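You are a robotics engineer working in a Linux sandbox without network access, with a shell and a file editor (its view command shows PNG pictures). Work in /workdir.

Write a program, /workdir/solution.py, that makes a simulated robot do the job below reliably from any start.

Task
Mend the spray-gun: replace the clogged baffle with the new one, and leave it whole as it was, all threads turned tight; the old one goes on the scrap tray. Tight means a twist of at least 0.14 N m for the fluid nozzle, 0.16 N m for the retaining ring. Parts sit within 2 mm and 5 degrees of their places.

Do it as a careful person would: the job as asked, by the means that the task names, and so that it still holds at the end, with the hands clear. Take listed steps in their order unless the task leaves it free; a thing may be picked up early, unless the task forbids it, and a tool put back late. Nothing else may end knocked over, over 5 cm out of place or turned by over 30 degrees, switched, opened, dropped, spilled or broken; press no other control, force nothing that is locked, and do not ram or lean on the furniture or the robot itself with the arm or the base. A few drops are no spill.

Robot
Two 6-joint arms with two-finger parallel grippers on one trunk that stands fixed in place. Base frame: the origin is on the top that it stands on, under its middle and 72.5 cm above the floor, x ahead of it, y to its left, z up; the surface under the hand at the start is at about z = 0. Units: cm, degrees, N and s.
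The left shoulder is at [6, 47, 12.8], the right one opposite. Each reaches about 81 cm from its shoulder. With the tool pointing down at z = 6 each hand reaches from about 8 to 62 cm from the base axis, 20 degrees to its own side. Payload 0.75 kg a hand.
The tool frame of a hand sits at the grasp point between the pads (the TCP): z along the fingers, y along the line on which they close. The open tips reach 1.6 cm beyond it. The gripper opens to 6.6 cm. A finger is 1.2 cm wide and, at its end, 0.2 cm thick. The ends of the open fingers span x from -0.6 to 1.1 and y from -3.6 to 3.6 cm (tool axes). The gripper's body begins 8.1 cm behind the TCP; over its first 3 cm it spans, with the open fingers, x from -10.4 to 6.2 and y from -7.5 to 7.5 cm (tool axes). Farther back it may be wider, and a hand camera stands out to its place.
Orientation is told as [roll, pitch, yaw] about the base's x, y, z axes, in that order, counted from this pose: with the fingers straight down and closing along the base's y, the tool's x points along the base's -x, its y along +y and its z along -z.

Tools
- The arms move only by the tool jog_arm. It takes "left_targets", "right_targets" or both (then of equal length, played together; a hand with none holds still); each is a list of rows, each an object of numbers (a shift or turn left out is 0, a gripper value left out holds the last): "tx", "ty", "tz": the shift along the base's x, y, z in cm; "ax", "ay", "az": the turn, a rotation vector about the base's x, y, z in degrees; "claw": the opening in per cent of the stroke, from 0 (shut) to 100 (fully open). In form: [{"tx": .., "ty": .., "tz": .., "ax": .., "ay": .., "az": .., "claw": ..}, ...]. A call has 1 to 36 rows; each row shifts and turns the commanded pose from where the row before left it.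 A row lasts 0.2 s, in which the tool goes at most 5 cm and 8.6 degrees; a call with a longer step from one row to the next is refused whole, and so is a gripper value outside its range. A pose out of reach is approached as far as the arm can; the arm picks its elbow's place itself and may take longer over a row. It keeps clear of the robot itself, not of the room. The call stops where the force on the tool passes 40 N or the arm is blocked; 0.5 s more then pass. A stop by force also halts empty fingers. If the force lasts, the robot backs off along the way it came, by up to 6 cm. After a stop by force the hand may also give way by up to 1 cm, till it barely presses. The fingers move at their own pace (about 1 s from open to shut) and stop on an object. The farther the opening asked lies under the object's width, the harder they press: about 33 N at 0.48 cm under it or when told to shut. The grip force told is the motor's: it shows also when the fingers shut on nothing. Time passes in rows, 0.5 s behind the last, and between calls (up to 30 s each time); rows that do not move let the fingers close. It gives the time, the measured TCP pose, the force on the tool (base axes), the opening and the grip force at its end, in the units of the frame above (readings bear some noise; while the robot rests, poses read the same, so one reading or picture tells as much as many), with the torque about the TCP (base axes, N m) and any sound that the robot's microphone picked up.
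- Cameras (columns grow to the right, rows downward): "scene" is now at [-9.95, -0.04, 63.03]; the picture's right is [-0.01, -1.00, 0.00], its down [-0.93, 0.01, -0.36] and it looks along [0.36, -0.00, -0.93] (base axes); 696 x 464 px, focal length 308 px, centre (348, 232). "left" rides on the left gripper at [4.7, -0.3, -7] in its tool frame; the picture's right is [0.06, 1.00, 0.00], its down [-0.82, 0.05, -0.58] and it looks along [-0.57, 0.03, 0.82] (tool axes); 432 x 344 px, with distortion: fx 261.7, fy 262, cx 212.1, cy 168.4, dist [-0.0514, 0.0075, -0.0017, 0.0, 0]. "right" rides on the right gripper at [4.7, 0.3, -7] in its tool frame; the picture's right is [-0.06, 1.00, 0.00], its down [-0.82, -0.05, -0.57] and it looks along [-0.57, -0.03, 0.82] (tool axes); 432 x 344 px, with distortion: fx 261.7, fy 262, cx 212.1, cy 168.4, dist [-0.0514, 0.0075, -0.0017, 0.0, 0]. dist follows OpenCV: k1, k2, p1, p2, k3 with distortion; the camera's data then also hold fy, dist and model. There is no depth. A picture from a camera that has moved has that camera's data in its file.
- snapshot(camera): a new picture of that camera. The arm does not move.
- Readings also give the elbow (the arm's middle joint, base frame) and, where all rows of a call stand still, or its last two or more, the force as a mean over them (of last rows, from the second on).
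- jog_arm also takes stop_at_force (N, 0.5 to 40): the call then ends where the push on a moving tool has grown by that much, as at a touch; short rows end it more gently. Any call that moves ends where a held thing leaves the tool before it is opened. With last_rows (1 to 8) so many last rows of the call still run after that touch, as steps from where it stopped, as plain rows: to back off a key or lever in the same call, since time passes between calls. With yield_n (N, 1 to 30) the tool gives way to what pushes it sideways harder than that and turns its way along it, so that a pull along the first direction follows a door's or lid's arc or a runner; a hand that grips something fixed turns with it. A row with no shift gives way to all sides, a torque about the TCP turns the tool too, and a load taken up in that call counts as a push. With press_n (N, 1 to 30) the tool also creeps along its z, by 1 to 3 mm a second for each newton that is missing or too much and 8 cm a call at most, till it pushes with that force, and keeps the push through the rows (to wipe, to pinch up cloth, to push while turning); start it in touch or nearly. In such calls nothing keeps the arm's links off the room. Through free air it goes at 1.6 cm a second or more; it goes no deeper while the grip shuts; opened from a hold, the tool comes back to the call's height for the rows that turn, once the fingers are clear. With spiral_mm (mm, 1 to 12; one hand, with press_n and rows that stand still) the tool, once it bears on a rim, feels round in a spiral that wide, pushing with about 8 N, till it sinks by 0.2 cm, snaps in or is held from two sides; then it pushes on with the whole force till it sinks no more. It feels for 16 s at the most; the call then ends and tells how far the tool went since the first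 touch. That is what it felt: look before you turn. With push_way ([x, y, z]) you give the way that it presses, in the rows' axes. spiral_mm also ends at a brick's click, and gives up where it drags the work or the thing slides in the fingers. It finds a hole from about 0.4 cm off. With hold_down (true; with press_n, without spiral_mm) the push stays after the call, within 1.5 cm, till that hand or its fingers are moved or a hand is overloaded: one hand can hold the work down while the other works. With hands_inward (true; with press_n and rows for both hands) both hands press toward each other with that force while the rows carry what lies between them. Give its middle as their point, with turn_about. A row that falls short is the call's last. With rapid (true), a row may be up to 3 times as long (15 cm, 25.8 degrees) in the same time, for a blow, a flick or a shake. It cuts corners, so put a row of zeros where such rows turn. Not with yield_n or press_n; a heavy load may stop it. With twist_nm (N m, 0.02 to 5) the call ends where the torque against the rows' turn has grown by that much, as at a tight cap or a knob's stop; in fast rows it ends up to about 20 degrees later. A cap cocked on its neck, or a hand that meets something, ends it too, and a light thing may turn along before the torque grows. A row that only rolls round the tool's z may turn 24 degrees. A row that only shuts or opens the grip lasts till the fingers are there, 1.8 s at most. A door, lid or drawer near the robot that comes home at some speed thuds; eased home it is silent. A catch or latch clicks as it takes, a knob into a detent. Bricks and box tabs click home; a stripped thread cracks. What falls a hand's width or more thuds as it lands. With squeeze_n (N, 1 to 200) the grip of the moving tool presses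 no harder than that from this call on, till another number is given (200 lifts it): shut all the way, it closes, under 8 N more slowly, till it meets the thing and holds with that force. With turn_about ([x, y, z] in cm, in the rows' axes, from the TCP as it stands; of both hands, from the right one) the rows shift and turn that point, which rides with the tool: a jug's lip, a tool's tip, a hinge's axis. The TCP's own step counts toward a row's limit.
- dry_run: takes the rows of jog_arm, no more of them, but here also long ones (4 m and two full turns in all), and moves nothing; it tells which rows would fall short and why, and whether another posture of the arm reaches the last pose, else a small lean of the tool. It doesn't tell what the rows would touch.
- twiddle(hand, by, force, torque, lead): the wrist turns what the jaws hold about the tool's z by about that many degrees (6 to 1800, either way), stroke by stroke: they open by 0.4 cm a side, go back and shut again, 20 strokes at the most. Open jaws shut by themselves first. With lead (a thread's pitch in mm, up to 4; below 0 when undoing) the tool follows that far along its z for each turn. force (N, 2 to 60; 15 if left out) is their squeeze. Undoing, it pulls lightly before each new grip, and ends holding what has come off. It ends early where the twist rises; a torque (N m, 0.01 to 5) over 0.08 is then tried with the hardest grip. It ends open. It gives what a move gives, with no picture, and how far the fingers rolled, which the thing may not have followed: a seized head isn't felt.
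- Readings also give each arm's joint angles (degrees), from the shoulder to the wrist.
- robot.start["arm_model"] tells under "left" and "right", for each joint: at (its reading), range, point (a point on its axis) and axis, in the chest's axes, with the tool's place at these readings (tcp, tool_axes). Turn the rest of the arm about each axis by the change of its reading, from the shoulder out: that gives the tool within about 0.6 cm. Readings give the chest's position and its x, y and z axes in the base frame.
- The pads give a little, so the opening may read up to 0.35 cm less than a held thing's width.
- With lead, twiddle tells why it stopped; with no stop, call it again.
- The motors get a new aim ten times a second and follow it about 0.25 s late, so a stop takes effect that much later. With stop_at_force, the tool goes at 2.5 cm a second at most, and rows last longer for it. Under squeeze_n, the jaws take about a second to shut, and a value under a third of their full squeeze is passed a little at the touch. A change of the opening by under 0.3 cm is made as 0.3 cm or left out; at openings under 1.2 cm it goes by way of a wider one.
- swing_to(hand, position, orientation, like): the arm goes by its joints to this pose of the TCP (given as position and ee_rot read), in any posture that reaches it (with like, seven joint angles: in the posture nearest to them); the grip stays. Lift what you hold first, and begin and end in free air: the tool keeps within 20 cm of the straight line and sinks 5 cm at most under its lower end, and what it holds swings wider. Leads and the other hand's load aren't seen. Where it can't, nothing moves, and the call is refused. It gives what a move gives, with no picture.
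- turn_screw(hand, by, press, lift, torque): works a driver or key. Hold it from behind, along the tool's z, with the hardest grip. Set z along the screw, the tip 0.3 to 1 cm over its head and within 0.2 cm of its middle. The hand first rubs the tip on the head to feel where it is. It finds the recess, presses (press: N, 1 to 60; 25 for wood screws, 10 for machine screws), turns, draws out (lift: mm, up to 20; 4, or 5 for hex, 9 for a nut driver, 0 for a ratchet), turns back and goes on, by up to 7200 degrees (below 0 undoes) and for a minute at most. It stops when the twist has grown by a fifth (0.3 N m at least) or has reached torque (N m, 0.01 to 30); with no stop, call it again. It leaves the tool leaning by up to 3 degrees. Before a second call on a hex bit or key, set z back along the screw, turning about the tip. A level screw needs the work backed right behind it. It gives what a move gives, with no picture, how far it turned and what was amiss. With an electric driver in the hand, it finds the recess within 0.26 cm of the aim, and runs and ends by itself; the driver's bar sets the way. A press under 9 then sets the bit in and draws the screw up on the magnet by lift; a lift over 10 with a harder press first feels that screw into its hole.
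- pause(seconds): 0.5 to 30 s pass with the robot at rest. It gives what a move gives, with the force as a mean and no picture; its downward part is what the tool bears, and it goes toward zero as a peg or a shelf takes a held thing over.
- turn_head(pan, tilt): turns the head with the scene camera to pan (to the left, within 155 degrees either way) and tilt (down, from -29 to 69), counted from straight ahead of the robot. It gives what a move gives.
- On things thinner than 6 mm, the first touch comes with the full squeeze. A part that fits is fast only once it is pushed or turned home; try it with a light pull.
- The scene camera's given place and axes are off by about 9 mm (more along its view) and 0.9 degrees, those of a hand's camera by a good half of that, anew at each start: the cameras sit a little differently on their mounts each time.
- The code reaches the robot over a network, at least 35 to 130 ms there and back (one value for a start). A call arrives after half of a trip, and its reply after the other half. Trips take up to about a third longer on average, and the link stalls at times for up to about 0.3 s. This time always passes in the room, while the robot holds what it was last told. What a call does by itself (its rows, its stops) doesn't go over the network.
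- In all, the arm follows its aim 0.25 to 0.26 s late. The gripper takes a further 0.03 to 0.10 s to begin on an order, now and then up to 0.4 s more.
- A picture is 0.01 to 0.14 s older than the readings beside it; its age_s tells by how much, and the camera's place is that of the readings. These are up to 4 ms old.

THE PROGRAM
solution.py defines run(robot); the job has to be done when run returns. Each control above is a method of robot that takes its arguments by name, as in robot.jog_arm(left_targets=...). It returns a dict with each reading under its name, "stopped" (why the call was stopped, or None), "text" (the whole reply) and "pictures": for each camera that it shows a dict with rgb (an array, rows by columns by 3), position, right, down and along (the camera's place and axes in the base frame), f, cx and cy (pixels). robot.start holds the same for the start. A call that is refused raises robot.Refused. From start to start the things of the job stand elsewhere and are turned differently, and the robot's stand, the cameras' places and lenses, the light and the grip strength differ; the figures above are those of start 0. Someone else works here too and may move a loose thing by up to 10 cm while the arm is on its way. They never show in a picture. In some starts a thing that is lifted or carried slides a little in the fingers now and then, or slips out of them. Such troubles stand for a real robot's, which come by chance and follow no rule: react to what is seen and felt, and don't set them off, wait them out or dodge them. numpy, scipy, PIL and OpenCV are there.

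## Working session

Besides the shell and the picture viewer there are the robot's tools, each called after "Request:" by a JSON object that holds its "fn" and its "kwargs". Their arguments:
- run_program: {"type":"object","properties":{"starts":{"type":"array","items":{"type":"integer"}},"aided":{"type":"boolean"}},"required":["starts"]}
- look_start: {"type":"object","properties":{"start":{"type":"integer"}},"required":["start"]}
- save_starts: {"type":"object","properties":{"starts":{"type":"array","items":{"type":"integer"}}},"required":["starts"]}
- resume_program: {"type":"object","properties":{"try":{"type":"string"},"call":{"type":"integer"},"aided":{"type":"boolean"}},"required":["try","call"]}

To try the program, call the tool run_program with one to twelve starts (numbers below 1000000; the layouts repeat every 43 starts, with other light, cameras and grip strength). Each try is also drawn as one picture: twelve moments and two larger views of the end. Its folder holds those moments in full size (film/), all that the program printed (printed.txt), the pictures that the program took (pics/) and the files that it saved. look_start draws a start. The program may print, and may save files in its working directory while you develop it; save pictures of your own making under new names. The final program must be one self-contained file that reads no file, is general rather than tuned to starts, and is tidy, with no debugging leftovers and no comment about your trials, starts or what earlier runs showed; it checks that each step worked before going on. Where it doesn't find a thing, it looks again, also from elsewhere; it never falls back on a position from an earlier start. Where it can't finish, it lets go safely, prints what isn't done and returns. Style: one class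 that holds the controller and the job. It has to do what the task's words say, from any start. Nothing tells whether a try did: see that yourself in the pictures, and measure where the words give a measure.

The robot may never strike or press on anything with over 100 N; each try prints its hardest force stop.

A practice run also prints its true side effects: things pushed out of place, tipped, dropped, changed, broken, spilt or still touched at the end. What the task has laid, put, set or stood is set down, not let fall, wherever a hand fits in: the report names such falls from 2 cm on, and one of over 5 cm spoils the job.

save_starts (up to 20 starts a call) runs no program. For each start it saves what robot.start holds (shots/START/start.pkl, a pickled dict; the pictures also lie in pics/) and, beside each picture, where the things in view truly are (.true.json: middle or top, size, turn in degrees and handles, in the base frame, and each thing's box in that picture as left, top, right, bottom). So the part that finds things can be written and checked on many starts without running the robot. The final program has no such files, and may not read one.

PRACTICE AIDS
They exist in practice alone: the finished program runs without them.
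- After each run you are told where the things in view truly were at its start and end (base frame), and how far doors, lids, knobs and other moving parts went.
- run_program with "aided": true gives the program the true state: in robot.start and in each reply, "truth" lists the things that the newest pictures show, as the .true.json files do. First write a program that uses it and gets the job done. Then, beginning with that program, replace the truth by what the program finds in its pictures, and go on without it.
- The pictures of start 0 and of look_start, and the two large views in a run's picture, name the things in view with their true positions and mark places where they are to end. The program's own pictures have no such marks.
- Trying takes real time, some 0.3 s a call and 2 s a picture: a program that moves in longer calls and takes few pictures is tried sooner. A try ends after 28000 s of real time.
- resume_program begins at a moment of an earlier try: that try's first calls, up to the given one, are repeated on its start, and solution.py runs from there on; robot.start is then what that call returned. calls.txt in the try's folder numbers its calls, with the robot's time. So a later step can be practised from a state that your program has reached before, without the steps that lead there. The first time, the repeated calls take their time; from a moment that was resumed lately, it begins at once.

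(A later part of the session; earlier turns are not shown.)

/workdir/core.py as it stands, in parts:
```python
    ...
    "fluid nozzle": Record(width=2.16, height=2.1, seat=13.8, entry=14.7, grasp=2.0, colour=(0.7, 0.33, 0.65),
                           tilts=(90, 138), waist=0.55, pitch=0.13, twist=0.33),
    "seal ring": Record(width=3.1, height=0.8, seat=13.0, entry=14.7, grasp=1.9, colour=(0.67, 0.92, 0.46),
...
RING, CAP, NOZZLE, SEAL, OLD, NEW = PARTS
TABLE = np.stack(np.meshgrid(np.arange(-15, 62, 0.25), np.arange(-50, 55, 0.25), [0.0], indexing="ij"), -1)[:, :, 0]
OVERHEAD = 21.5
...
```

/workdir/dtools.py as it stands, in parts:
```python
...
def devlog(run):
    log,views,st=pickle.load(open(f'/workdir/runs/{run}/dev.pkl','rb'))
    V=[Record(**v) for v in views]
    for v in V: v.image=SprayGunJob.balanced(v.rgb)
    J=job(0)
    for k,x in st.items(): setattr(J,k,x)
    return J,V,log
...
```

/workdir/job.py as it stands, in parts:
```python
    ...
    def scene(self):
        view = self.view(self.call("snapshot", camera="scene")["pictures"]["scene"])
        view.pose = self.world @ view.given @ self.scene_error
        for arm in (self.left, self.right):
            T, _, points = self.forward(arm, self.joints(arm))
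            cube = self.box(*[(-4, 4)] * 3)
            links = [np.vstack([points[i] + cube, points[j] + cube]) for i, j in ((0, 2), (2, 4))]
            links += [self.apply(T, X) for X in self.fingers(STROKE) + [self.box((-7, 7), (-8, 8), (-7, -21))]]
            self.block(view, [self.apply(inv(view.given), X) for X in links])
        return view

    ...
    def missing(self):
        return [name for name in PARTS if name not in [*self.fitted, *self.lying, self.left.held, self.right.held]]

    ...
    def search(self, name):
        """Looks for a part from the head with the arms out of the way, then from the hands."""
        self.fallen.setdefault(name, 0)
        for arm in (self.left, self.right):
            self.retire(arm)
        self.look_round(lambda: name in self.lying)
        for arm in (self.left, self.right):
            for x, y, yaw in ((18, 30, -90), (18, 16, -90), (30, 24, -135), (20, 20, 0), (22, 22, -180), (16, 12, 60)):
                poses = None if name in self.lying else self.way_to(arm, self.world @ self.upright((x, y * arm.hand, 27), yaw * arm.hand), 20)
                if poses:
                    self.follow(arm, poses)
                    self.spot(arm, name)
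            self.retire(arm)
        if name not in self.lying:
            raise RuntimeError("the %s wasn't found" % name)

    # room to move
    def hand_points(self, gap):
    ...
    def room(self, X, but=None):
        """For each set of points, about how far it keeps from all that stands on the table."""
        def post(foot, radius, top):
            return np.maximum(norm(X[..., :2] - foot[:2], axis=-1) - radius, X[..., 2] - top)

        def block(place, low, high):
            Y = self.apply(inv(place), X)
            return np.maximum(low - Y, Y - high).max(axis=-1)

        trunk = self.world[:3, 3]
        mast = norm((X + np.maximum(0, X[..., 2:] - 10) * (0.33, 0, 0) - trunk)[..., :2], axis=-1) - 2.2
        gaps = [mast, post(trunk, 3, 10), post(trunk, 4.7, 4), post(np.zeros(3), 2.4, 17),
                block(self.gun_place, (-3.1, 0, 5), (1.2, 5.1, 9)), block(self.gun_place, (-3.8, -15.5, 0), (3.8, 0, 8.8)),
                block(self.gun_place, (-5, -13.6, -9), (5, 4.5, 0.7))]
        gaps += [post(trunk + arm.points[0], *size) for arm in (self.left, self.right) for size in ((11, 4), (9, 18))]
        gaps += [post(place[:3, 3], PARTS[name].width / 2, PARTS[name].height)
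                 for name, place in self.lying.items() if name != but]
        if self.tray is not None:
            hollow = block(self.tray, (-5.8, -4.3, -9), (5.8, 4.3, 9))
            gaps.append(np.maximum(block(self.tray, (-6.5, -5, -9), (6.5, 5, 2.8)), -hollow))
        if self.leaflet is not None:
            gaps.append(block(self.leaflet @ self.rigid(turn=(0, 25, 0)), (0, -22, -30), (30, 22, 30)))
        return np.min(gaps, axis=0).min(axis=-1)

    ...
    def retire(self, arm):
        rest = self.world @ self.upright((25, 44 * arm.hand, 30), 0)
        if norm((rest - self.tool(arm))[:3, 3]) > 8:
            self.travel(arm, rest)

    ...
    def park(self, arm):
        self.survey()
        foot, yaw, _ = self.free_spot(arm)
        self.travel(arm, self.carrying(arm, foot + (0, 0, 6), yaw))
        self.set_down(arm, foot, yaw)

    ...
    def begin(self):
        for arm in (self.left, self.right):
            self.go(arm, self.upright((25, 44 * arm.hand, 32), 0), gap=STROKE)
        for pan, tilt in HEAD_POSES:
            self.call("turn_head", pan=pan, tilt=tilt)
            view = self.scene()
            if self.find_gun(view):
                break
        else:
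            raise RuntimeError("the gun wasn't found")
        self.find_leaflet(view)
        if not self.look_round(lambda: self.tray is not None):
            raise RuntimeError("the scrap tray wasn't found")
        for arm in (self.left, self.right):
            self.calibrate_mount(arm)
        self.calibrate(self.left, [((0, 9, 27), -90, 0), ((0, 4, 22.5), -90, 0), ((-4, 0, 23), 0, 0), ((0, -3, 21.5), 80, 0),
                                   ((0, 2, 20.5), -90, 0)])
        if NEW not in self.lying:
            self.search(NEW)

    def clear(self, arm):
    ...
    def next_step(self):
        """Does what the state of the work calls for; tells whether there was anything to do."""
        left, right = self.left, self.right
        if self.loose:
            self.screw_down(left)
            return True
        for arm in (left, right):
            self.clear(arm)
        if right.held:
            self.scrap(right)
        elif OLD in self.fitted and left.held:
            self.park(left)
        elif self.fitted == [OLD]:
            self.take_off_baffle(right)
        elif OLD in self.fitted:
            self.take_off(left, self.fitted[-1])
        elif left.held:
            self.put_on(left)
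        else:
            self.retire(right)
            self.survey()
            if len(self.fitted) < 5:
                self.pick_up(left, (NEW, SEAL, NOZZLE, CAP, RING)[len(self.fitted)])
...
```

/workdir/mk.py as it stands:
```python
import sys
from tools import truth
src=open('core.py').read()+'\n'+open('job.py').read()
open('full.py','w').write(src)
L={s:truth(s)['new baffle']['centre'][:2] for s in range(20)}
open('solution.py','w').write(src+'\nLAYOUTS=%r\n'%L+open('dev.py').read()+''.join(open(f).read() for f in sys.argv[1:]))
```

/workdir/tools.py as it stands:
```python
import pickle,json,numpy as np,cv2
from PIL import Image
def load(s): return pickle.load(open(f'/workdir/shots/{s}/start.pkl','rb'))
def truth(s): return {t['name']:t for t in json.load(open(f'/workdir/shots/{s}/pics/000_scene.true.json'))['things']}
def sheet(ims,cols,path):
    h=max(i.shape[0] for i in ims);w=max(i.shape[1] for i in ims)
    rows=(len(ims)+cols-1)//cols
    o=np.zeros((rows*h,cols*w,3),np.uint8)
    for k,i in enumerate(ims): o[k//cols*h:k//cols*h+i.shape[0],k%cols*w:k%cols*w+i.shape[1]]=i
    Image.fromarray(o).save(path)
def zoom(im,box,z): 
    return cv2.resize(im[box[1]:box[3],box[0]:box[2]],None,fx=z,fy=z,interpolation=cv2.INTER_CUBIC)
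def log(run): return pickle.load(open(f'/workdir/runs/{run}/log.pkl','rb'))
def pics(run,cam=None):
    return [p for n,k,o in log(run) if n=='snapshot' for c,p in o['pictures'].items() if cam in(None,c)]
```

View /workdir/tmp/a.png

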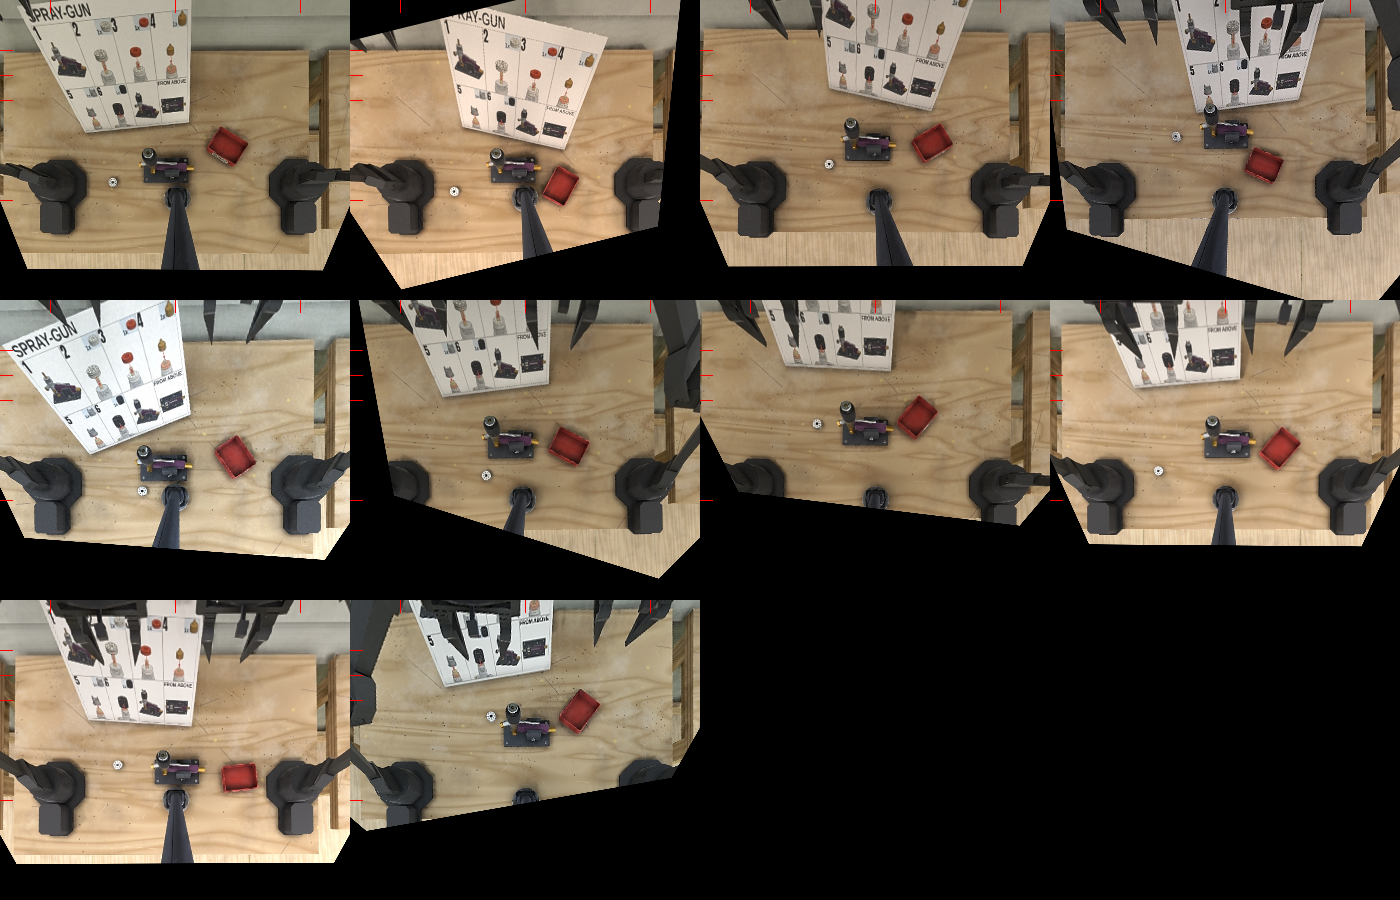

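```bash
cd /workdir; grep -n "ERROR" runs/019_start100/log.txt | head -6; grep -v "^ \+File\|^    [a-z]\|^Traceback\|^Runtime\|^$" runs/019_start100/log.txt | sed -n 95,135p | cut -c1-230; grep -n -B12 -A22 "ERROR a place" runs/019_start98/log.txt | cut -c1-230 | head -60
```

```text
56:  78  155.4  !! ERROR the retaining ring isn't between the fingers
91:  95  185.6  !! ERROR the air cap isn't between the fingers
150: 156  313.8  !! ERROR the fluid nozzle isn't between the fingers
183: 175  342.8  !! ERROR the seal ring isn't between the fingers
204: 175  342.8  !! ERROR there is no clear way
231: 175  342.8  !! ERROR there is no clear way
 112  211.6    trim True 4 [-0.02 -0.07  0.04 -0.27 -0.09  0.12]
 114  213.6    close_on fluid nozzle [ 0.    0.   13.86] -> None p [-0.07 -0.28 15.91] zax [ 0.09 -0.27] yaw -99.9 F [1.2, -2.4, 0.4] Tz -0.02 gap 2.04 33.0
 115  219.2    turn -100 80 -> None p [ 0.03  0.21 15.96] zax [0.37 0.17] yaw 79.6 F [-0.2, -1.2, 2.5] Tz -0.07 gap 2.04 32.8
 117  221.0    let_go  -> None p [ 0.14  0.24 15.96] zax [0.9  0.27] yaw 79.6 F [0.6, -3.8, 0.8] Tz -0.02 gap 3.54 0.1
 118  226.3    trim True 0 [ 0.06  0.09 -0.02  0.25 -0.08  0.4 ]
 120  228.2    close_on fluid nozzle [ 0.    0.   13.93] -> None p [-0.01 -0.12 15.91] zax [-0.02  0.25] yaw -100.0 F [-0.5, -2.2, 0.0] Tz 0.02 gap 2.04 32.9
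 121  233.8    turn -100 80 -> None p [-0.    0.06 15.97] zax [0.35 0.06] yaw 79.4 F [-1.1, 3.3, 0.4] Tz -0.01 gap 2.02 32.7
 123  235.6    let_go  -> None p [ 0.07  0.08 15.96] zax [0.88 0.16] yaw 79.3 F [0.2, -0.2, 0.2] Tz -0.02 gap 3.52 0.0
 127  243.5    trim True 3 [ 0.01 -0.07  0.1  -0.21 -0.3  -0.09]
 129  245.4    close_on fluid nozzle [ 0.  0. 14.] -> None p [-0.07 -0.31 16.1 ] zax [ 0.28 -0.31] yaw -100.2 F [-1.1, 4.2, 0.1] Tz -0.02 gap 2.02 33.2
 130  251.0    turn -100 80 -> None p [ 0.03  0.3  16.18] zax [0.44 0.56] yaw 79.7 F [-2.3, 7.0, 2.5] Tz -0.08 gap 1.96 32.9
 132  252.8    let_go  -> None p [ 0.02  0.18 16.18] zax [1.14 0.45] yaw 79.8 F [0.2, -0.7, -0.4] Tz -0.03 gap 3.56 0.1
 133  258.0    trim True 0 [-0.04 -0.04 -0.04 -0.05 -0.03  0.1 ]
 135  259.9    close_on fluid nozzle [ 0.    0.   14.06] -> None p [-0.04 -0.21 16.06] zax [0.04 0.04] yaw -100.0 F [-1.7, 6.5, -3.1] Tz 0.01 gap 1.96 32.8
 136  265.5    turn -100 80 -> None p [-0.    0.11 16.14] zax [0.46 0.14] yaw 79.4 F [-0.5, 0.0, 1.2] Tz -0.05 gap 1.94 32.5
 138  267.1    comes_free  -> False p [-0.01  0.11 16.15] zax [0.82 0.39] yaw 79.4 F [-0.9, 3.4, 1.4] Tz 0.06 gap 1.94 33.4
 140  268.9    let_go  -> None p [ 0.18  0.12 16.17] zax [1.68 0.63] yaw 79.3 F [0.0, 0.8, 0.3] Tz -0.02 gap 3.54 0.0
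 141  274.2    trim True 0 [ 0.1  -0.04 -0.01 -0.08 -0.12  0.  ]
 143  276.0    close_on fluid nozzle [ 0.    0.   14.12] -> None p [-0.05 -0.28 16.15] zax [ 0.02 -0.06] yaw -100.2 F [-0.5, 3.1, 0.4] Tz 0.03 gap 1.96 32.7
 144  281.6    turn -100 80 -> None p [ 0.05  0.18 16.21] zax [0.57 0.15] yaw 80.0 F [0.6, 1.5, 3.7] Tz -0.02 gap 1.96 33.3
 148  284.9    comes_free  -> True p [ 0.08  0.19 16.82] zax [1.24 0.45] yaw 80.1 F [-0.6, 2.8, -3.8] Tz 0.02 gap 1.96 32.8
 151  287.7    hold 19 fluid nozzle [0.49, 0.48] in hand [ 0.26 -0.01  1.96] ax [0.03 0.13] gap 1.96 est [ 0.33  0.02 19.21] yaw 178.9 true [0.3 0. ] 19.20 yaw -77.0 tilt 2
 151  287.7  > survey
 152  287.7    find_tray True [0.88, 0.42, 0.88]
 152  287.7    locate 20 scene new baffle [0.94] (array([-10.55,  22.68,  -0.  ]), 22, 0) true [-10.4  22.6] 0.00 yaw 162.0 tilt 0
 152  287.7    locate 20 scene air cap [0.61, 0.54, 0.51] (array([ 7.61, -9.66, -0.09]), 179, 97) true [ 8.1 -9.6] 0.00 yaw 164.0 tilt 0
 152  287.7  free_spot  -> (array([12.,  7.,  0.]), -90, 0) p [ 0.29  0.26 21.17] zax [2.3  0.78] yaw 80.2 F [-2.1, 6.6, -5.1] Tz 0.04 gap 1.96 33.4
 154  308.5  ! jog_arm {'heard': 'thud'}
 156  313.8  !! DROP fluid nozzle [12.    7.   10.82]
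 156  313.8  !! ERROR the fluid nozzle isn't between the fingers
             ~~~~~~~~~~~~~~~~~^^
    ~~~~~~~~~^^^^^^
           ~~~~~~~~~^^^^^
                                         ~~~~~~~~~~~~~~~^^^^^
 156  313.8  > recover
 156  313.8  > recover
 156  313.8  > take_off seal ring
 157  317.4    travel [ 0.   -0.22 20.  ] 4.6 -> None p [-0.05 -0.34 19.81] zax [-0.35 -0.21] yaw -90.0 F [-2.7, 8.3, -3.2] Tz -0.02 gap 4.58 0.0
 160  320.2    sink_to [ 0.   -0.22 15.05] -> None p [ 0.02 -0.2  15.12] zax [-0.04 -0.3 ] yaw -89.9 F [-0.2, -1.6, 3.0] Tz 0.02 gap 4.58 0.0
 165  324.4    trim True 5 [-0.    0.03  0.05 -0.31  0.14 -0.05]
 167  326.4    close_on seal ring [ 0.  0. 13.] -> None p [-0.   -0.21 14.97] zax [-0.14 -0.31] yaw -90.1 F [-0.4, 1.0, -0.4] Tz 0.0 gap 2.98 32.9
685- 787 1280.3    locate 129 left fluid nozzle [0.48, 0.47, 0.46] (array([-13.88,   3.55,   0.3 ]), 95, 138) true [-13.9   3.5] -1.00 yaw 123.0 tilt 130
686- 788 1286.0    sink_to [-13.89   3.68   3.13] -> None p [-13.9    3.63   3.21] zax [  1.72 -23.25] yaw -85.4 F [1.8, -1.7, 3.1] Tz 0.0 gap 3.96 0.1
687- 790 1287.7    trim True 2 [ 0.01  0.    0.    0.39 -0.13  0.2 ]
688- 792 1289.2    lower [-13.89   3.68   2.58] -> False p [-13.84   3.69   2.59] zax [  2.03 -23.33] yaw -85.4 F [0.0, -1.4, 3.4] Tz -0.03 gap 3.96 0.1
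689- 794 1291.2    close_on fluid nozzle [-13.85   3.18   1.95] -> None p [-13.86   3.69   2.55] zax [  1.79 -23.44] yaw -85.3 F [-0.6, -2.2, -0.8] Tz -0.01 gap 1.94 32.9
690- 795 1292.9    > lay_down [-38 -26 -14   0]
691- 795 1292.9      free_spot [-38 -26 -14   0] -> (array([16.,  5.,  0.]), -90, np.int64(-38)) p [-13.88   3.8    7.45] zax [  1.45 -23.49] yaw -85.7 F [-0.8, 1.1, -4.8] Tz -0.03 gap 1.94 32.9
692- 796 1301.1      travel [16.    4.09  8.03] -> None p [15.64  3.69  7.94] zax [-0.38 35.36] yaw -90.0 F [-9.8, 11.3, -0.7] Tz -0.03 gap 1.94 33.2
693- 797 1303.0      sink_to [16.    4.09  5.03] -> None p [16.06  4.06  4.85] zax [ 0.07 35.47] yaw -90.3 F [10.7, -13.5, 2.5] Tz 0.04 gap 1.94 33.1
694- 800 1305.3      lower [16.    4.09  0.53] 0.25 -> True p [16.1   4.18  4.77] zax [ 0.59 35.3 ] yaw -90.2 F [2.5, -0.2, 10.9] Tz -0.01 gap 1.94 33.1
695- 802 1307.0      !! MOVED retaining ring [40.6, 11.5, 1.9] [39.8, 11.5, 1.9] 0
696- 802 1307.0      let_go  -> None p [16.18  4.18  4.81] zax [ 0.91 35.29] yaw -90.2 F [5.0, -4.2, 4.0] Tz 0.04 gap 3.53 0.1
697: 802 1307.0  !! ERROR a place is out of reach
698-Traceback (most recent call last):
699-  File "solution.py", line 1379, in next_step
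700-    try: r = super().next_step()
701-             ~~~~~~~~~~~~~~~~~^^
702-  File "solution.py", line 1275, in next_step
703-    self.pick_up(left, (NEW, SEAL, NOZZLE, CAP, RING)[len(self.fitted)])
704-    ~~~~~~~~~~~~^^^^^^^^^^^^^^^^^^^^^^^^^^^^^^^^^^^^^^^^^^^^^^^^^^^^^^^^
705-  File "solution.py", line 1401, in f
706-    try: r = getattr(SprayGunJob, name)(self, *a, **k)
707-             ~~~~~~~~~~~~~~~~~~~~~~~~~~^^^^^^^^^^^^^^^
708-  File "solution.py", line 943, in pick_up
709-    self.lay_down(arm, (-1 if way[0] >= 180 else 1) * np.array([38, 26, 14, 0]))
710-    ~~~~~~~~~~~~~^^^^^^^^^^^^^^^^^^^^^^^^^^^^^^^^^^^^^^^^^^^^^^^^^^^^^^^^^^^^^^^
711-  File "solution.py", line 1401, in f
712-    try: r = getattr(SprayGunJob, name)(self, *a, **k)
713-             ~~~~~~~~~~~~~~~~~~~~~~~~~~^^^^^^^^^^^^^^^
714-  File "solution.py", line 985, in lay_down
715-    self.go(arm, self.raised(self.tool(arm), 8), pace=1.5)
716-    ~~~~~~~^^^^^^^^^^^^^^^^^^^^^^^^^^^^^^^^^^^^^^^^^^^^^^^
717-  File "solution.py", line 335, in go
718-    return self.follow(arm, self.route(arm, goals, pace), gap, **options)
719-           ~~~~~~~~~~~^^^^^^^^^^^^^^^^^^^^^^^^^^^^^^^^^^^^^^^^^^^^^^^^^^^
--
930-1107 1828.8    locate 173 left fluid nozzle [0.51, 0.49, 0.49] (array([-14.06,   3.41,   0.17]), 87, 138) true [-14.    3.5] -1.00 yaw 166.0 tilt 130
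931-1108 1834.6    sink_to [-14.05   3.54   3.01] -> None p [-14.07   3.48   2.98] zax [ -1.25 -23.18] yaw -92.8 F [0.4, -2.0, 3.6] Tz -0.06 gap 3.96 0.0
932-1109 1835.4    trim True 1 [-0.   -0.04 -0.03 -0.43 -0.17 -0.03]
933-1111 1836.9    lower [-14.05   3.54   2.46] -> False p [-14.08   3.61   2.49] zax [ -1.3 -23.2] yaw -93.0 F [-0.8, 4.9, 1.9] Tz -0.05 gap 3.96 0.0
934-1113 1838.8    close_on fluid nozzle [-14.08   3.04   1.83] -> None p [-14.07   3.56   2.53] zax [ -1.22 -23.29] yaw -92.8 F [-0.5, -1.3, -0.5] Tz 0.03 gap 1.94 32.9
935-1114 1840.7    > lay_down [-38 -26 -14   0]
936-1114 1840.7      free_spot [-38 -26 -14   0] -> (array([16.,  5.,  0.]), -90, np.int64(-38)) p [-14.16   3.67   7.67] zax [ -1.25 -23.41] yaw -92.7 F [-0.7, 0.3, -4.8] Tz 0.02 gap 1.94 33.0
937-1115 1848.2      travel [16.    4.09  8.03] -> None p [15.9   3.91  7.73] zax [-0.69 35.45] yaw -89.8 F [-6.9, 9.8, -1.4] Tz 0.03 gap 1.94 32.9
938-1116 1850.2      sink_to [16.    4.09  5.03] -> None p [16.01  4.03  4.58] zax [-0.2  35.64] yaw -90.2 F [11.6, -13.8, 0.3] Tz 0.05 gap 1.94 33.2
939-1119 1852.6      lower [16.    4.09  0.53] 0.25 -> True p [16.15  4.13  4.39] zax [ 0.36 35.22] yaw -89.8 F [5.3, -3.9, 9.7] Tz 0.0 gap 1.94 33.0
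940-1121 1854.4      !! MOVED retaining ring [39.8, 11.4, 1.9] [39.0, 11.4, 1.9] 0
941-1121 1854.4      let_go  -> None p [16.17  4.15  4.43] zax [ 0.54 35.22] yaw -89.7 F [0.1, 0.6, -0.2] Tz 0.04 gap 3.55 0.1
942:1121 1854.4  !! ERROR a place is out of reach
943-Traceback (most recent call last):
944-  File "solution.py", line 1379, in next_step
945-    try: r = super().next_step()
946-             ~~~~~~~~~~~~~~~~~^^
947-  File "solution.py", line 1275, in next_step
948-    self.pick_up(left, (NEW, SEAL, NOZZLE, CAP, RING)[len(self.fitted)])
949-    ~~~~~~~~~~~~^^^^^^^^^^^^^^^^^^^^^^^^^^^^^^^^^^^^^^^^^^^^^^^^^^^^^^^^
950-  File "solution.py", line 1401, in f
951-    try: r = getattr(SprayGunJob, name)(self, *a, **k)
952-             ~~~~~~~~~~~~~~~~~~~~~~~~~~^^^^^^^^^^^^^^^
953-  File "solution.py", line 943, in pick_up
```

```bash
cd /workdir; sed -n 172,232p runs/019_start100/log.txt | cut -c1-230 | grep -v "~~~\|^  File"; python3 - <<'E'
from dtools import *
J,V,log=devlog('019_start100')
print(J.world[:3,3], J.leaflet, J.tray)
print({k:p[:3,3] for k,p in V[-1].lying.items()}, V[-1].fallen)
E
```

```text
 160  320.2    sink_to [ 0.   -0.22 15.05] -> None p [ 0.02 -0.2  15.12] zax [-0.04 -0.3 ] yaw -89.9 F [-0.2, -1.6, 3.0] Tz 0.02 gap 4.58 0.0
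 165  324.4    trim True 5 [-0.    0.03  0.05 -0.31  0.14 -0.05]
 167  326.4    close_on seal ring [ 0.  0. 13.] -> None p [-0.   -0.21 14.97] zax [-0.14 -0.31] yaw -90.1 F [-0.4, 1.0, -0.4] Tz 0.0 gap 2.98 32.9
 170  330.3    hold 22 seal ring [0.87, 0.87] in hand [ 0.26 -0.    2.01] ax [-0.28 -0.17] gap 2.98 est [ 0.   -0.01 19.25] yaw -2.1 true [ 0.  -0.1] 19.30 yaw -90.0 tilt 1
 170  330.3  > survey
 171  330.3    find_tray True [0.88, 0.44, 0.88]
 171  330.3    locate 23 scene new baffle [0.94] (array([-10.55,  22.68,  -0.  ]), 22, 0) true [-10.4  22.6] 0.00 yaw 162.0 tilt 0
 171  330.3    locate 23 scene fluid nozzle [] None true [12.5  8.2] -1.00 yaw -128.0 tilt 130
 171  330.3  free_spot  -> (array([12.,  7.,  0.]), -90, 0) p [ 0.02 -0.28 21.26] zax [-0.54  0.3 ] yaw -89.9 F [-4.0, 9.1, -4.7] Tz 0.04 gap 2.98 33.2
 173  337.6  ! jog_arm {'heard': 'thud'}
 175  342.8  !! DROP seal ring [12.    7.   15.14]
 175  342.8  !! ERROR the seal ring isn't between the fingers
Traceback (most recent call last):
RuntimeError: the seal ring isn't between the fingers

 175  342.8  > recover
 175  342.8  > recover
 175  342.8  > take_off_baffle
 175  342.8  !! ERROR there is no clear way
Traceback (most recent call last):
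RuntimeError: there is no clear way

 175  342.8  > recover
 175  342.8  > recover
 175  342.8  > take_off_baffle
 175  342.8  !! ERROR there is no clear way
Traceback (most recent call last):
[-22.18  -4.96  -0.  ] [[ 1.   -0.09  0.   24.49]
 [ 0.09  1.    0.   11.76]
 [ 0.    0.    1.    0.  ]
 [ 0.    0.    0.    1.  ]] [[ -0.77  -0.64   0.    -2.1 ]
 [  0.64  -0.77   0.   -24.99]
 [  0.     0.     1.     0.  ]
 [  0.     0.     0.     1.  ]]
{'new baffle': array([-10.54,  22.69,   0.  ]), 'retaining ring': array([ -3.43, -11.18,   0.  ]), 'air cap': array([ 7.61, -9.66,  0.  ])} {'retaining ring': 90, 'air cap': 97, 'fluid nozzle': 0}
```

```bash
cd /workdir; cp core.py core_v7.py; cp job.py job_v5.py; python3 - <<'E'
import re
c=open('core.py').read(); j=open('job.py').read()
def rep(s,a,b):
    assert s.count(a)==1,(a,s.count(a)); return s.replace(a,b)
c=rep(c,'''TABLE = np.stack(np.meshgrid(np.arange(-15, 62, 0.25),''','''AHEAD = 55
TABLE = np.stack(np.meshgrid(np.arange(-15, AHEAD, 0.25),''')
c=rep(c,'tilts=(90, 138)','tilts=(90, 130)')
j=rep(j,'''        self.fallen.setdefault(name, 0)
        for arm in (self.left, self.right):
            self.retire(arm)
''','''        for arm in (self.left, self.right):
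            self.retire(arm)
''')
j=rep(j,'''        if name not in self.lying:
            raise RuntimeError("the %s wasn't found" % name)
''','''        if name not in self.lying:
            self.fallen[name] = 0
            raise RuntimeError("the %s wasn't found" % name)
''')
j=rep(j,'''        gaps = [mast, post(trunk, 3, 10),''','''        gaps = [trunk[0] + AHEAD - X[..., 0], mast, post(trunk, 3, 10),''')
j=rep(j,'''        if NEW not in self.lying:
            self.search(NEW)
''','')
j=rep(j,'''        elif OLD in self.fitted and left.held:
            self.park(left)
''','''        elif OLD in self.fitted and left.held:
            self.park(left)
        elif lost:
            self.search(lost[0])
''')
j=rep(j,'''        left, right = self.left, self.right
        if self.loose:''','''        left, right, lost = self.left, self.right, [name for name in self.missing() if name != OLD]
        if self.loose:''')
open('core.py','w').write(c); open('job.py','w').write(j)
E
cat x2.py; python3 mk.py x2.py; python3 t6.py 0 1 6 10
```

```text
def run(robot):
    J = Dev(robot)
    say('layout', J.layout, J.g)
    try:
        J.run(); print('end', len(J.log), J.fitted, J.loose, J.scrapped())
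    except Exception as e:
        say(traceback.format_exc()); print('crashed', len(J.log), repr(e))
    finally: J.save()
0 True gun [12.  8.] new [-5. 17.] [ 8 14] -90 ok [-14  10] -90 ok [12  0] -90 ok [-20  16] -90 ok (np.float64(-120.0), 0) (np.float64(-90.0), 0) (np.float64(-90.0), 0) (np.float64(-90.0), 0) (np.float64(-90.0), 0)  8s
1 True gun [12.  4.] new [ 9. -9.] [ 8 14] -90 ok [-10  13] -90 ok [12  6] -90 ok [-2 19] -90 ok (np.float64(-165.0), 15) (np.float64(-90.0), 0) (np.float64(-90.0), 0) (np.float64(-90.0), 0) (np.float64(-90.0), 0)  7s
6 True gun [26.  4.] new [-1. 16.] [-12  12] -90 ok [-14   4] -90 ok [ 8 23] -90 ok [-24  14] -90 ok (np.float64(-135.0), 0) (np.float64(-90.0), 0) (np.float64(-90.0), 0) (np.float64(-90.0), 0) (np.float64(-90.0), 0)  7s
10 True gun [22. 10.] new [-12.   5.] [12  7] -90 ok [14 -1] -90 ok [ 8 15] -90 ok [ 0 16] -45 ok (np.float64(-165.0), 0) (np.float64(-135.0), 0) (np.float64(-90.0), 0) (np.float64(-90.0), 0) (np.float64(-90.0), 0)  7s
```

Request:
{"fn": "run_program", "kwargs": {"starts": [20,21,22,23,24,25,26,27,28,29,30], "aided": true}}

```text
start 20: the program ran to its end; ended at 901 s after 607 calls; force stops 0; side effects: none; picture: runs/020_start20/film.png
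truly, at the start (base frame, cm): new baffle middle [8.2, 14.3, 0.6], turned -61.0 degrees; air cap middle [22.0, 9.0, 15.3], turned -90.0 degrees; retaining ring middle [22.0, 9.0, 12.7], turned -90.0 degrees; scrap tray middle [13.0, -14.9, 1.4], turned 61.0 degrees; leaflet middle [45.6, 2.4, 13.3], turned -94.0 degrees
truly, at the end (base frame, cm): air cap middle [22.0, 9.0, 15.3], turned -89.0 degrees; fluid nozzle middle [22.0, 9.0, 14.8], turned 127.0 degrees; retaining ring middle [22.0, 9.0, 12.7], turned 104.0 degrees; clogged baffle middle [13.0, -15.1, 1.0], turned -109.0 degrees; scrap tray middle [13.0, -14.9, 1.4], turned 61.0 degrees
Trying again: the arm was stopped: stopped in row 17 (left hand): the held thing left the tool; the commanded pose is now the measured one.
end 607 ['new baffle', 'seal ring', 'fluid nozzle', 'air cap', 'retaining ring'] False True

start 21: the program ran to its end; ended at 929 s after 621 calls; force stops 0; side effects: none; picture: runs/020_start21/film.png
truly, at the start (base frame, cm): new baffle middle [15.6, 19.3, 0.6], turned -6.0 degrees; air cap middle [22.0, 9.0, 15.3], turned -90.0 degrees; fluid nozzle middle [22.0, 9.0, 14.8], turned -90.0 degrees; retaining ring middle [22.0, 9.0, 12.7], turned -90.0 degrees; scrap tray middle [35.0, -16.6, 1.4], turned 49.0 degrees; leaflet middle [49.0, 16.0, 13.3], turned -85.0 degrees
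truly, at the end (base frame, cm): air cap middle [22.0, 9.0, 15.3], turned -91.0 degrees; fluid nozzle middle [22.0, 9.0, 14.9], turned 108.0 degrees; retaining ring middle [22.0, 9.0, 12.7], turned 90.0 degrees; clogged baffle middle [34.9, -16.5, 1.0], turned -110.0 degrees; scrap tray middle [35.0, -16.6, 1.4], turned 49.0 degrees; leaflet middle [49.0, 16.0, 13.3], turned -85.0 degrees
end 621 ['new baffle', 'seal ring', 'fluid nozzle', 'air cap', 'retaining ring'] False True

start 22: the program ran to its end; ended at 895 s after 637 calls; force stops 0; side effects: none; picture: runs/020_start22/film.png
truly, at the start (base frame, cm): new baffle middle [7.1, 7.1, 0.6], turned 23.0 degrees; air cap middle [22.0, 9.0, 15.3], turned -90.0 degrees; fluid nozzle middle [22.0, 9.0, 14.8], turned -90.0 degrees; retaining ring middle [22.0, 9.0, 12.7], turned -90.0 degrees; scrap tray middle [17.3, -17.9, 1.4], turned 98.0 degrees; leaflet middle [55.3, 18.3, 13.3], turned -99.0 degrees
truly, at the end (base frame, cm): air cap middle [22.0, 9.0, 15.3], turned -88.0 degrees; fluid nozzle middle [22.0, 9.0, 14.9], turned 110.0 degrees; retaining ring middle [22.0, 9.0, 12.7], turned 105.0 degrees; clogged baffle middle [17.1, -18.1, 1.0], turned -106.0 degrees; scrap tray middle [17.3, -17.9, 1.4], turned 98.0 degrees
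end 637 ['new baffle', 'seal ring', 'fluid nozzle', 'air cap', 'retaining ring'] False True

start 23: the program ran to its end; ended at 933 s after 679 calls; force stops 0; side effects: none; picture: runs/020_start23/film.png
truly, at the start (base frame, cm): new baffle middle [15.5, 22.2, 0.6], turned -115.0 degrees; air cap middle [12.0, 9.0, 15.3], turned -90.0 degrees; retaining ring middle [12.0, 9.0, 12.7], turned -90.0 degrees; scrap tray middle [3.1, -14.4, 1.4], turned -49.0 degrees; leaflet middle [41.8, 18.5, 13.3], turned -97.0 degrees
truly, at the end (base frame, cm): air cap middle [12.0, 9.0, 15.3], turned -90.0 degrees; fluid nozzle middle [12.0, 9.0, 14.9], turned 124.0 degrees; retaining ring middle [12.0, 9.0, 12.7], turned 105.0 degrees; clogged baffle middle [3.0, -14.6, 1.0], turned -107.0 degrees; scrap tray middle [3.1, -14.4, 1.4], turned -49.0 degrees; leaflet middle [41.8, 18.5, 13.3], turned -97.0 degrees
end 679 ['new baffle', 'seal ring', 'fluid nozzle', 'air cap', 'retaining ring'] False True

start 24: the program ran to its end; ended at 922 s after 642 calls; force stops 0; side effects: none; picture: runs/020_start24/film.png
truly, at the start (base frame, cm): new baffle middle [21.2, 31.8, 0.6], turned 4.0 degrees; air cap middle [17.0, 4.0, 15.3], turned -90.0 degrees; retaining ring middle [17.0, 4.0, 12.7], turned -90.0 degrees; scrap tray middle [24.0, -20.5, 1.4], turned -139.0 degrees; leaflet middle [48.7, -2.1, 13.3], turned -75.0 degrees
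truly, at the end (base frame, cm): air cap middle [17.0, 4.0, 15.3], turned -91.0 degrees; fluid nozzle middle [17.0, 4.0, 14.9], turned 43.0 degrees; retaining ring middle [17.0, 4.0, 12.7], turned 89.0 degrees; clogged baffle middle [24.4, -21.0, 1.0], turned -105.0 degrees; scrap tray middle [24.7, -20.8, 1.4], turned -138.0 degrees
end 642 ['new baffle', 'seal ring', 'fluid nozzle', 'air cap', 'retaining ring'] False True

start 25: the program ran to its end; ended at 894 s after 639 calls; force stops 0; side effects: none; picture: runs/020_start25/film.png
truly, at the start (base frame, cm): new baffle middle [32.5, -3.4, 0.6], turned -141.0 degrees; air cap middle [22.0, 9.0, 15.3], turned -90.0 degrees; fluid nozzle middle [22.0, 9.0, 14.8], turned -90.0 degrees; retaining ring middle [22.0, 9.0, 12.7], turned -90.0 degrees; scrap tray middle [17.6, -18.1, 1.4], turned -119.0 degrees; leaflet middle [51.9, 22.0, 13.3], turned -75.0 degrees
truly, at the end (base frame, cm): air cap middle [22.0, 9.0, 15.3], turned -90.0 degrees; fluid nozzle middle [22.0, 9.0, 14.9], turned 108.0 degrees; retaining ring middle [22.0, 9.0, 12.7], turned 104.0 degrees; clogged baffle middle [18.0, -18.7, 1.0], turned -108.0 degrees; scrap tray middle [18.3, -18.5, 1.4], turned -119.0 degrees; leaflet middle [51.9, 22.0, 13.3], turned -75.0 degrees
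end 639 ['new baffle', 'seal ring', 'fluid nozzle', 'air cap', 'retaining ring'] False True

start 26: the program ran to its end; ended at 722 s after 498 calls; force stops 0; side effects: none; picture: runs/020_start26/film.png
truly, at the start (base frame, cm): new baffle middle [12.7, 18.7, 0.6], turned 144.0 degrees; air cap middle [22.0, 9.0, 15.3], turned -90.0 degrees; retaining ring middle [22.0, 9.0, 12.7], turned -90.0 degrees; scrap tray middle [15.5, -17.4, 1.4], turned -122.0 degrees; leaflet middle [51.5, 3.3, 13.3], turned -83.0 degrees
truly, at the end (base frame, cm): new baffle middle [22.0, 9.0, 12.4], turned -136.0 degrees; air cap middle [22.1, 9.0, 15.3], turned -90.0 degrees; retaining ring middle [35.5, 28.2, 1.9], turned 107.0 degrees; clogged baffle middle [15.6, -17.4, 1.0], turned -109.0 degrees; scrap tray middle [15.5, -17.4, 1.4], turned -122.0 degrees
Trying again: the retaining ring can't be reached.
Trying again: the retaining ring can't be reached.
Trying again: the retaining ring can't be reached.
Trying again: the retaining ring can't be reached.
Trying again: the retaining ring can't be reached.
Trying again: the retaining ring can't be reached.
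Giving up: the retaining ring can't be reached.
Not done: the retaining ring isn't on the gun.
end 498 ['new baffle', 'seal ring', 'fluid nozzle', 'air cap'] False True

start 27: the program ran to its end; ended at 847 s after 595 calls; force stops 0; side effects: none; picture: runs/020_start27/film.png
truly, at the start (base frame, cm): new baffle middle [16.6, 19.9, 0.6], turned -26.0 degrees; air cap middle [12.0, 9.0, 15.3], turned -90.0 degrees; retaining ring middle [12.0, 9.0, 12.7], turned -90.0 degrees; scrap tray middle [16.6, -18.2, 1.4], turned -54.0 degrees; leaflet middle [42.7, 5.3, 13.3], turned -95.0 degrees
truly, at the end (base frame, cm): air cap middle [12.0, 9.0, 15.3], turned -89.0 degrees; fluid nozzle middle [12.0, 9.0, 14.8], turned 108.0 degrees; retaining ring middle [12.0, 9.0, 12.7], turned 103.0 degrees; clogged baffle middle [16.5, -18.4, 1.0], turned -108.0 degrees; scrap tray middle [16.6, -18.2, 1.4], turned -54.0 degrees
end 595 ['new baffle', 'seal ring', 'fluid nozzle', 'air cap', 'retaining ring'] False True

start 28: the program ran to its end; ended at 861 s after 623 calls; force stops 0; side effects: none; picture: runs/020_start28/film.png
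truly, at the start (base frame, cm): new baffle middle [9.1, 18.9, 0.6], turned -78.0 degrees; air cap middle [12.0, 9.0, 15.3], turned -90.0 degrees; retaining ring middle [12.0, 9.0, 12.7], turned -90.0 degrees; scrap tray middle [14.6, -16.2, 1.4], turned 150.0 degrees; leaflet middle [39.4, 16.3, 13.3], turned -69.0 degrees
truly, at the end (base frame, cm): air cap middle [12.0, 9.0, 15.3], turned -89.0 degrees; fluid nozzle middle [12.0, 9.0, 14.9], turned 122.0 degrees; retaining ring middle [12.0, 9.0, 12.7], turned 104.0 degrees; clogged baffle middle [14.6, -16.2, 1.0], turned -109.0 degrees; scrap tray middle [14.6, -16.2, 1.4], turned 150.0 degrees; leaflet middle [39.4, 16.3, 13.3], turned -69.0 degrees
end 623 ['new baffle', 'seal ring', 'fluid nozzle', 'air cap', 'retaining ring'] False True

start 29: the program ran to its end; ended at 905 s after 663 calls; force stops 0; side effects: none; picture: runs/020_start29/film.png
truly, at the start (base frame, cm): new baffle middle [14.7, 22.0, 0.6], turned -64.0 degrees; air cap middle [27.0, 9.0, 15.3], turned -90.0 degrees; fluid nozzle middle [27.0, 9.0, 14.8], turned -90.0 degrees; retaining ring middle [27.0, 9.0, 12.7], turned -90.0 degrees; scrap tray middle [26.3, -16.4, 1.4], turned 47.0 degrees; leaflet middle [59.1, 11.4, 13.3], turned -92.0 degrees
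truly, at the end (base frame, cm): air cap middle [27.0, 9.0, 15.3], turned -90.0 degrees; fluid nozzle middle [27.0, 9.0, 14.9], turned 111.0 degrees; retaining ring middle [27.0, 9.0, 12.7], turned 89.0 degrees; clogged baffle middle [25.9, -16.4, 1.0], turned -109.0 degrees; scrap tray middle [26.0, -16.3, 1.4], turned 47.0 degrees
end 663 ['new baffle', 'seal ring', 'fluid nozzle', 'air cap', 'retaining ring'] False True

start 30: the program ran to its end; ended at 1000 s after 664 calls; force stops 0; side effects: none; picture: runs/020_start30/film.png
truly, at the start (base frame, cm): new baffle middle [11.0, 25.2, 0.6], turned -87.0 degrees; air cap middle [27.0, 4.0, 15.3], turned -90.0 degrees; fluid nozzle middle [27.0, 4.0, 14.8], turned -90.0 degrees; retaining ring middle [27.0, 4.0, 12.7], turned -90.0 degrees; scrap tray middle [22.7, -20.0, 1.4], turned -20.0 degrees; leaflet middle [58.5, -4.5, 13.3], turned -78.0 degrees
truly, at the end (base frame, cm): air cap middle [27.0, 4.0, 15.3], turned -90.0 degrees; fluid nozzle middle [27.0, 4.0, 14.8], turned 104.0 degrees; retaining ring middle [27.0, 4.0, 12.7], turned 89.0 degrees; clogged baffle middle [22.7, -20.0, 1.0], turned -109.0 degrees; scrap tray middle [22.7, -20.0, 1.4], turned -20.0 degrees
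Trying again: the arm was stopped: stopped in row 6 (left hand): the held thing left the tool; the commanded pose is now the measured one.
end 664 ['new baffle', 'seal ring', 'fluid nozzle', 'air cap', 'retaining ring'] False True
```

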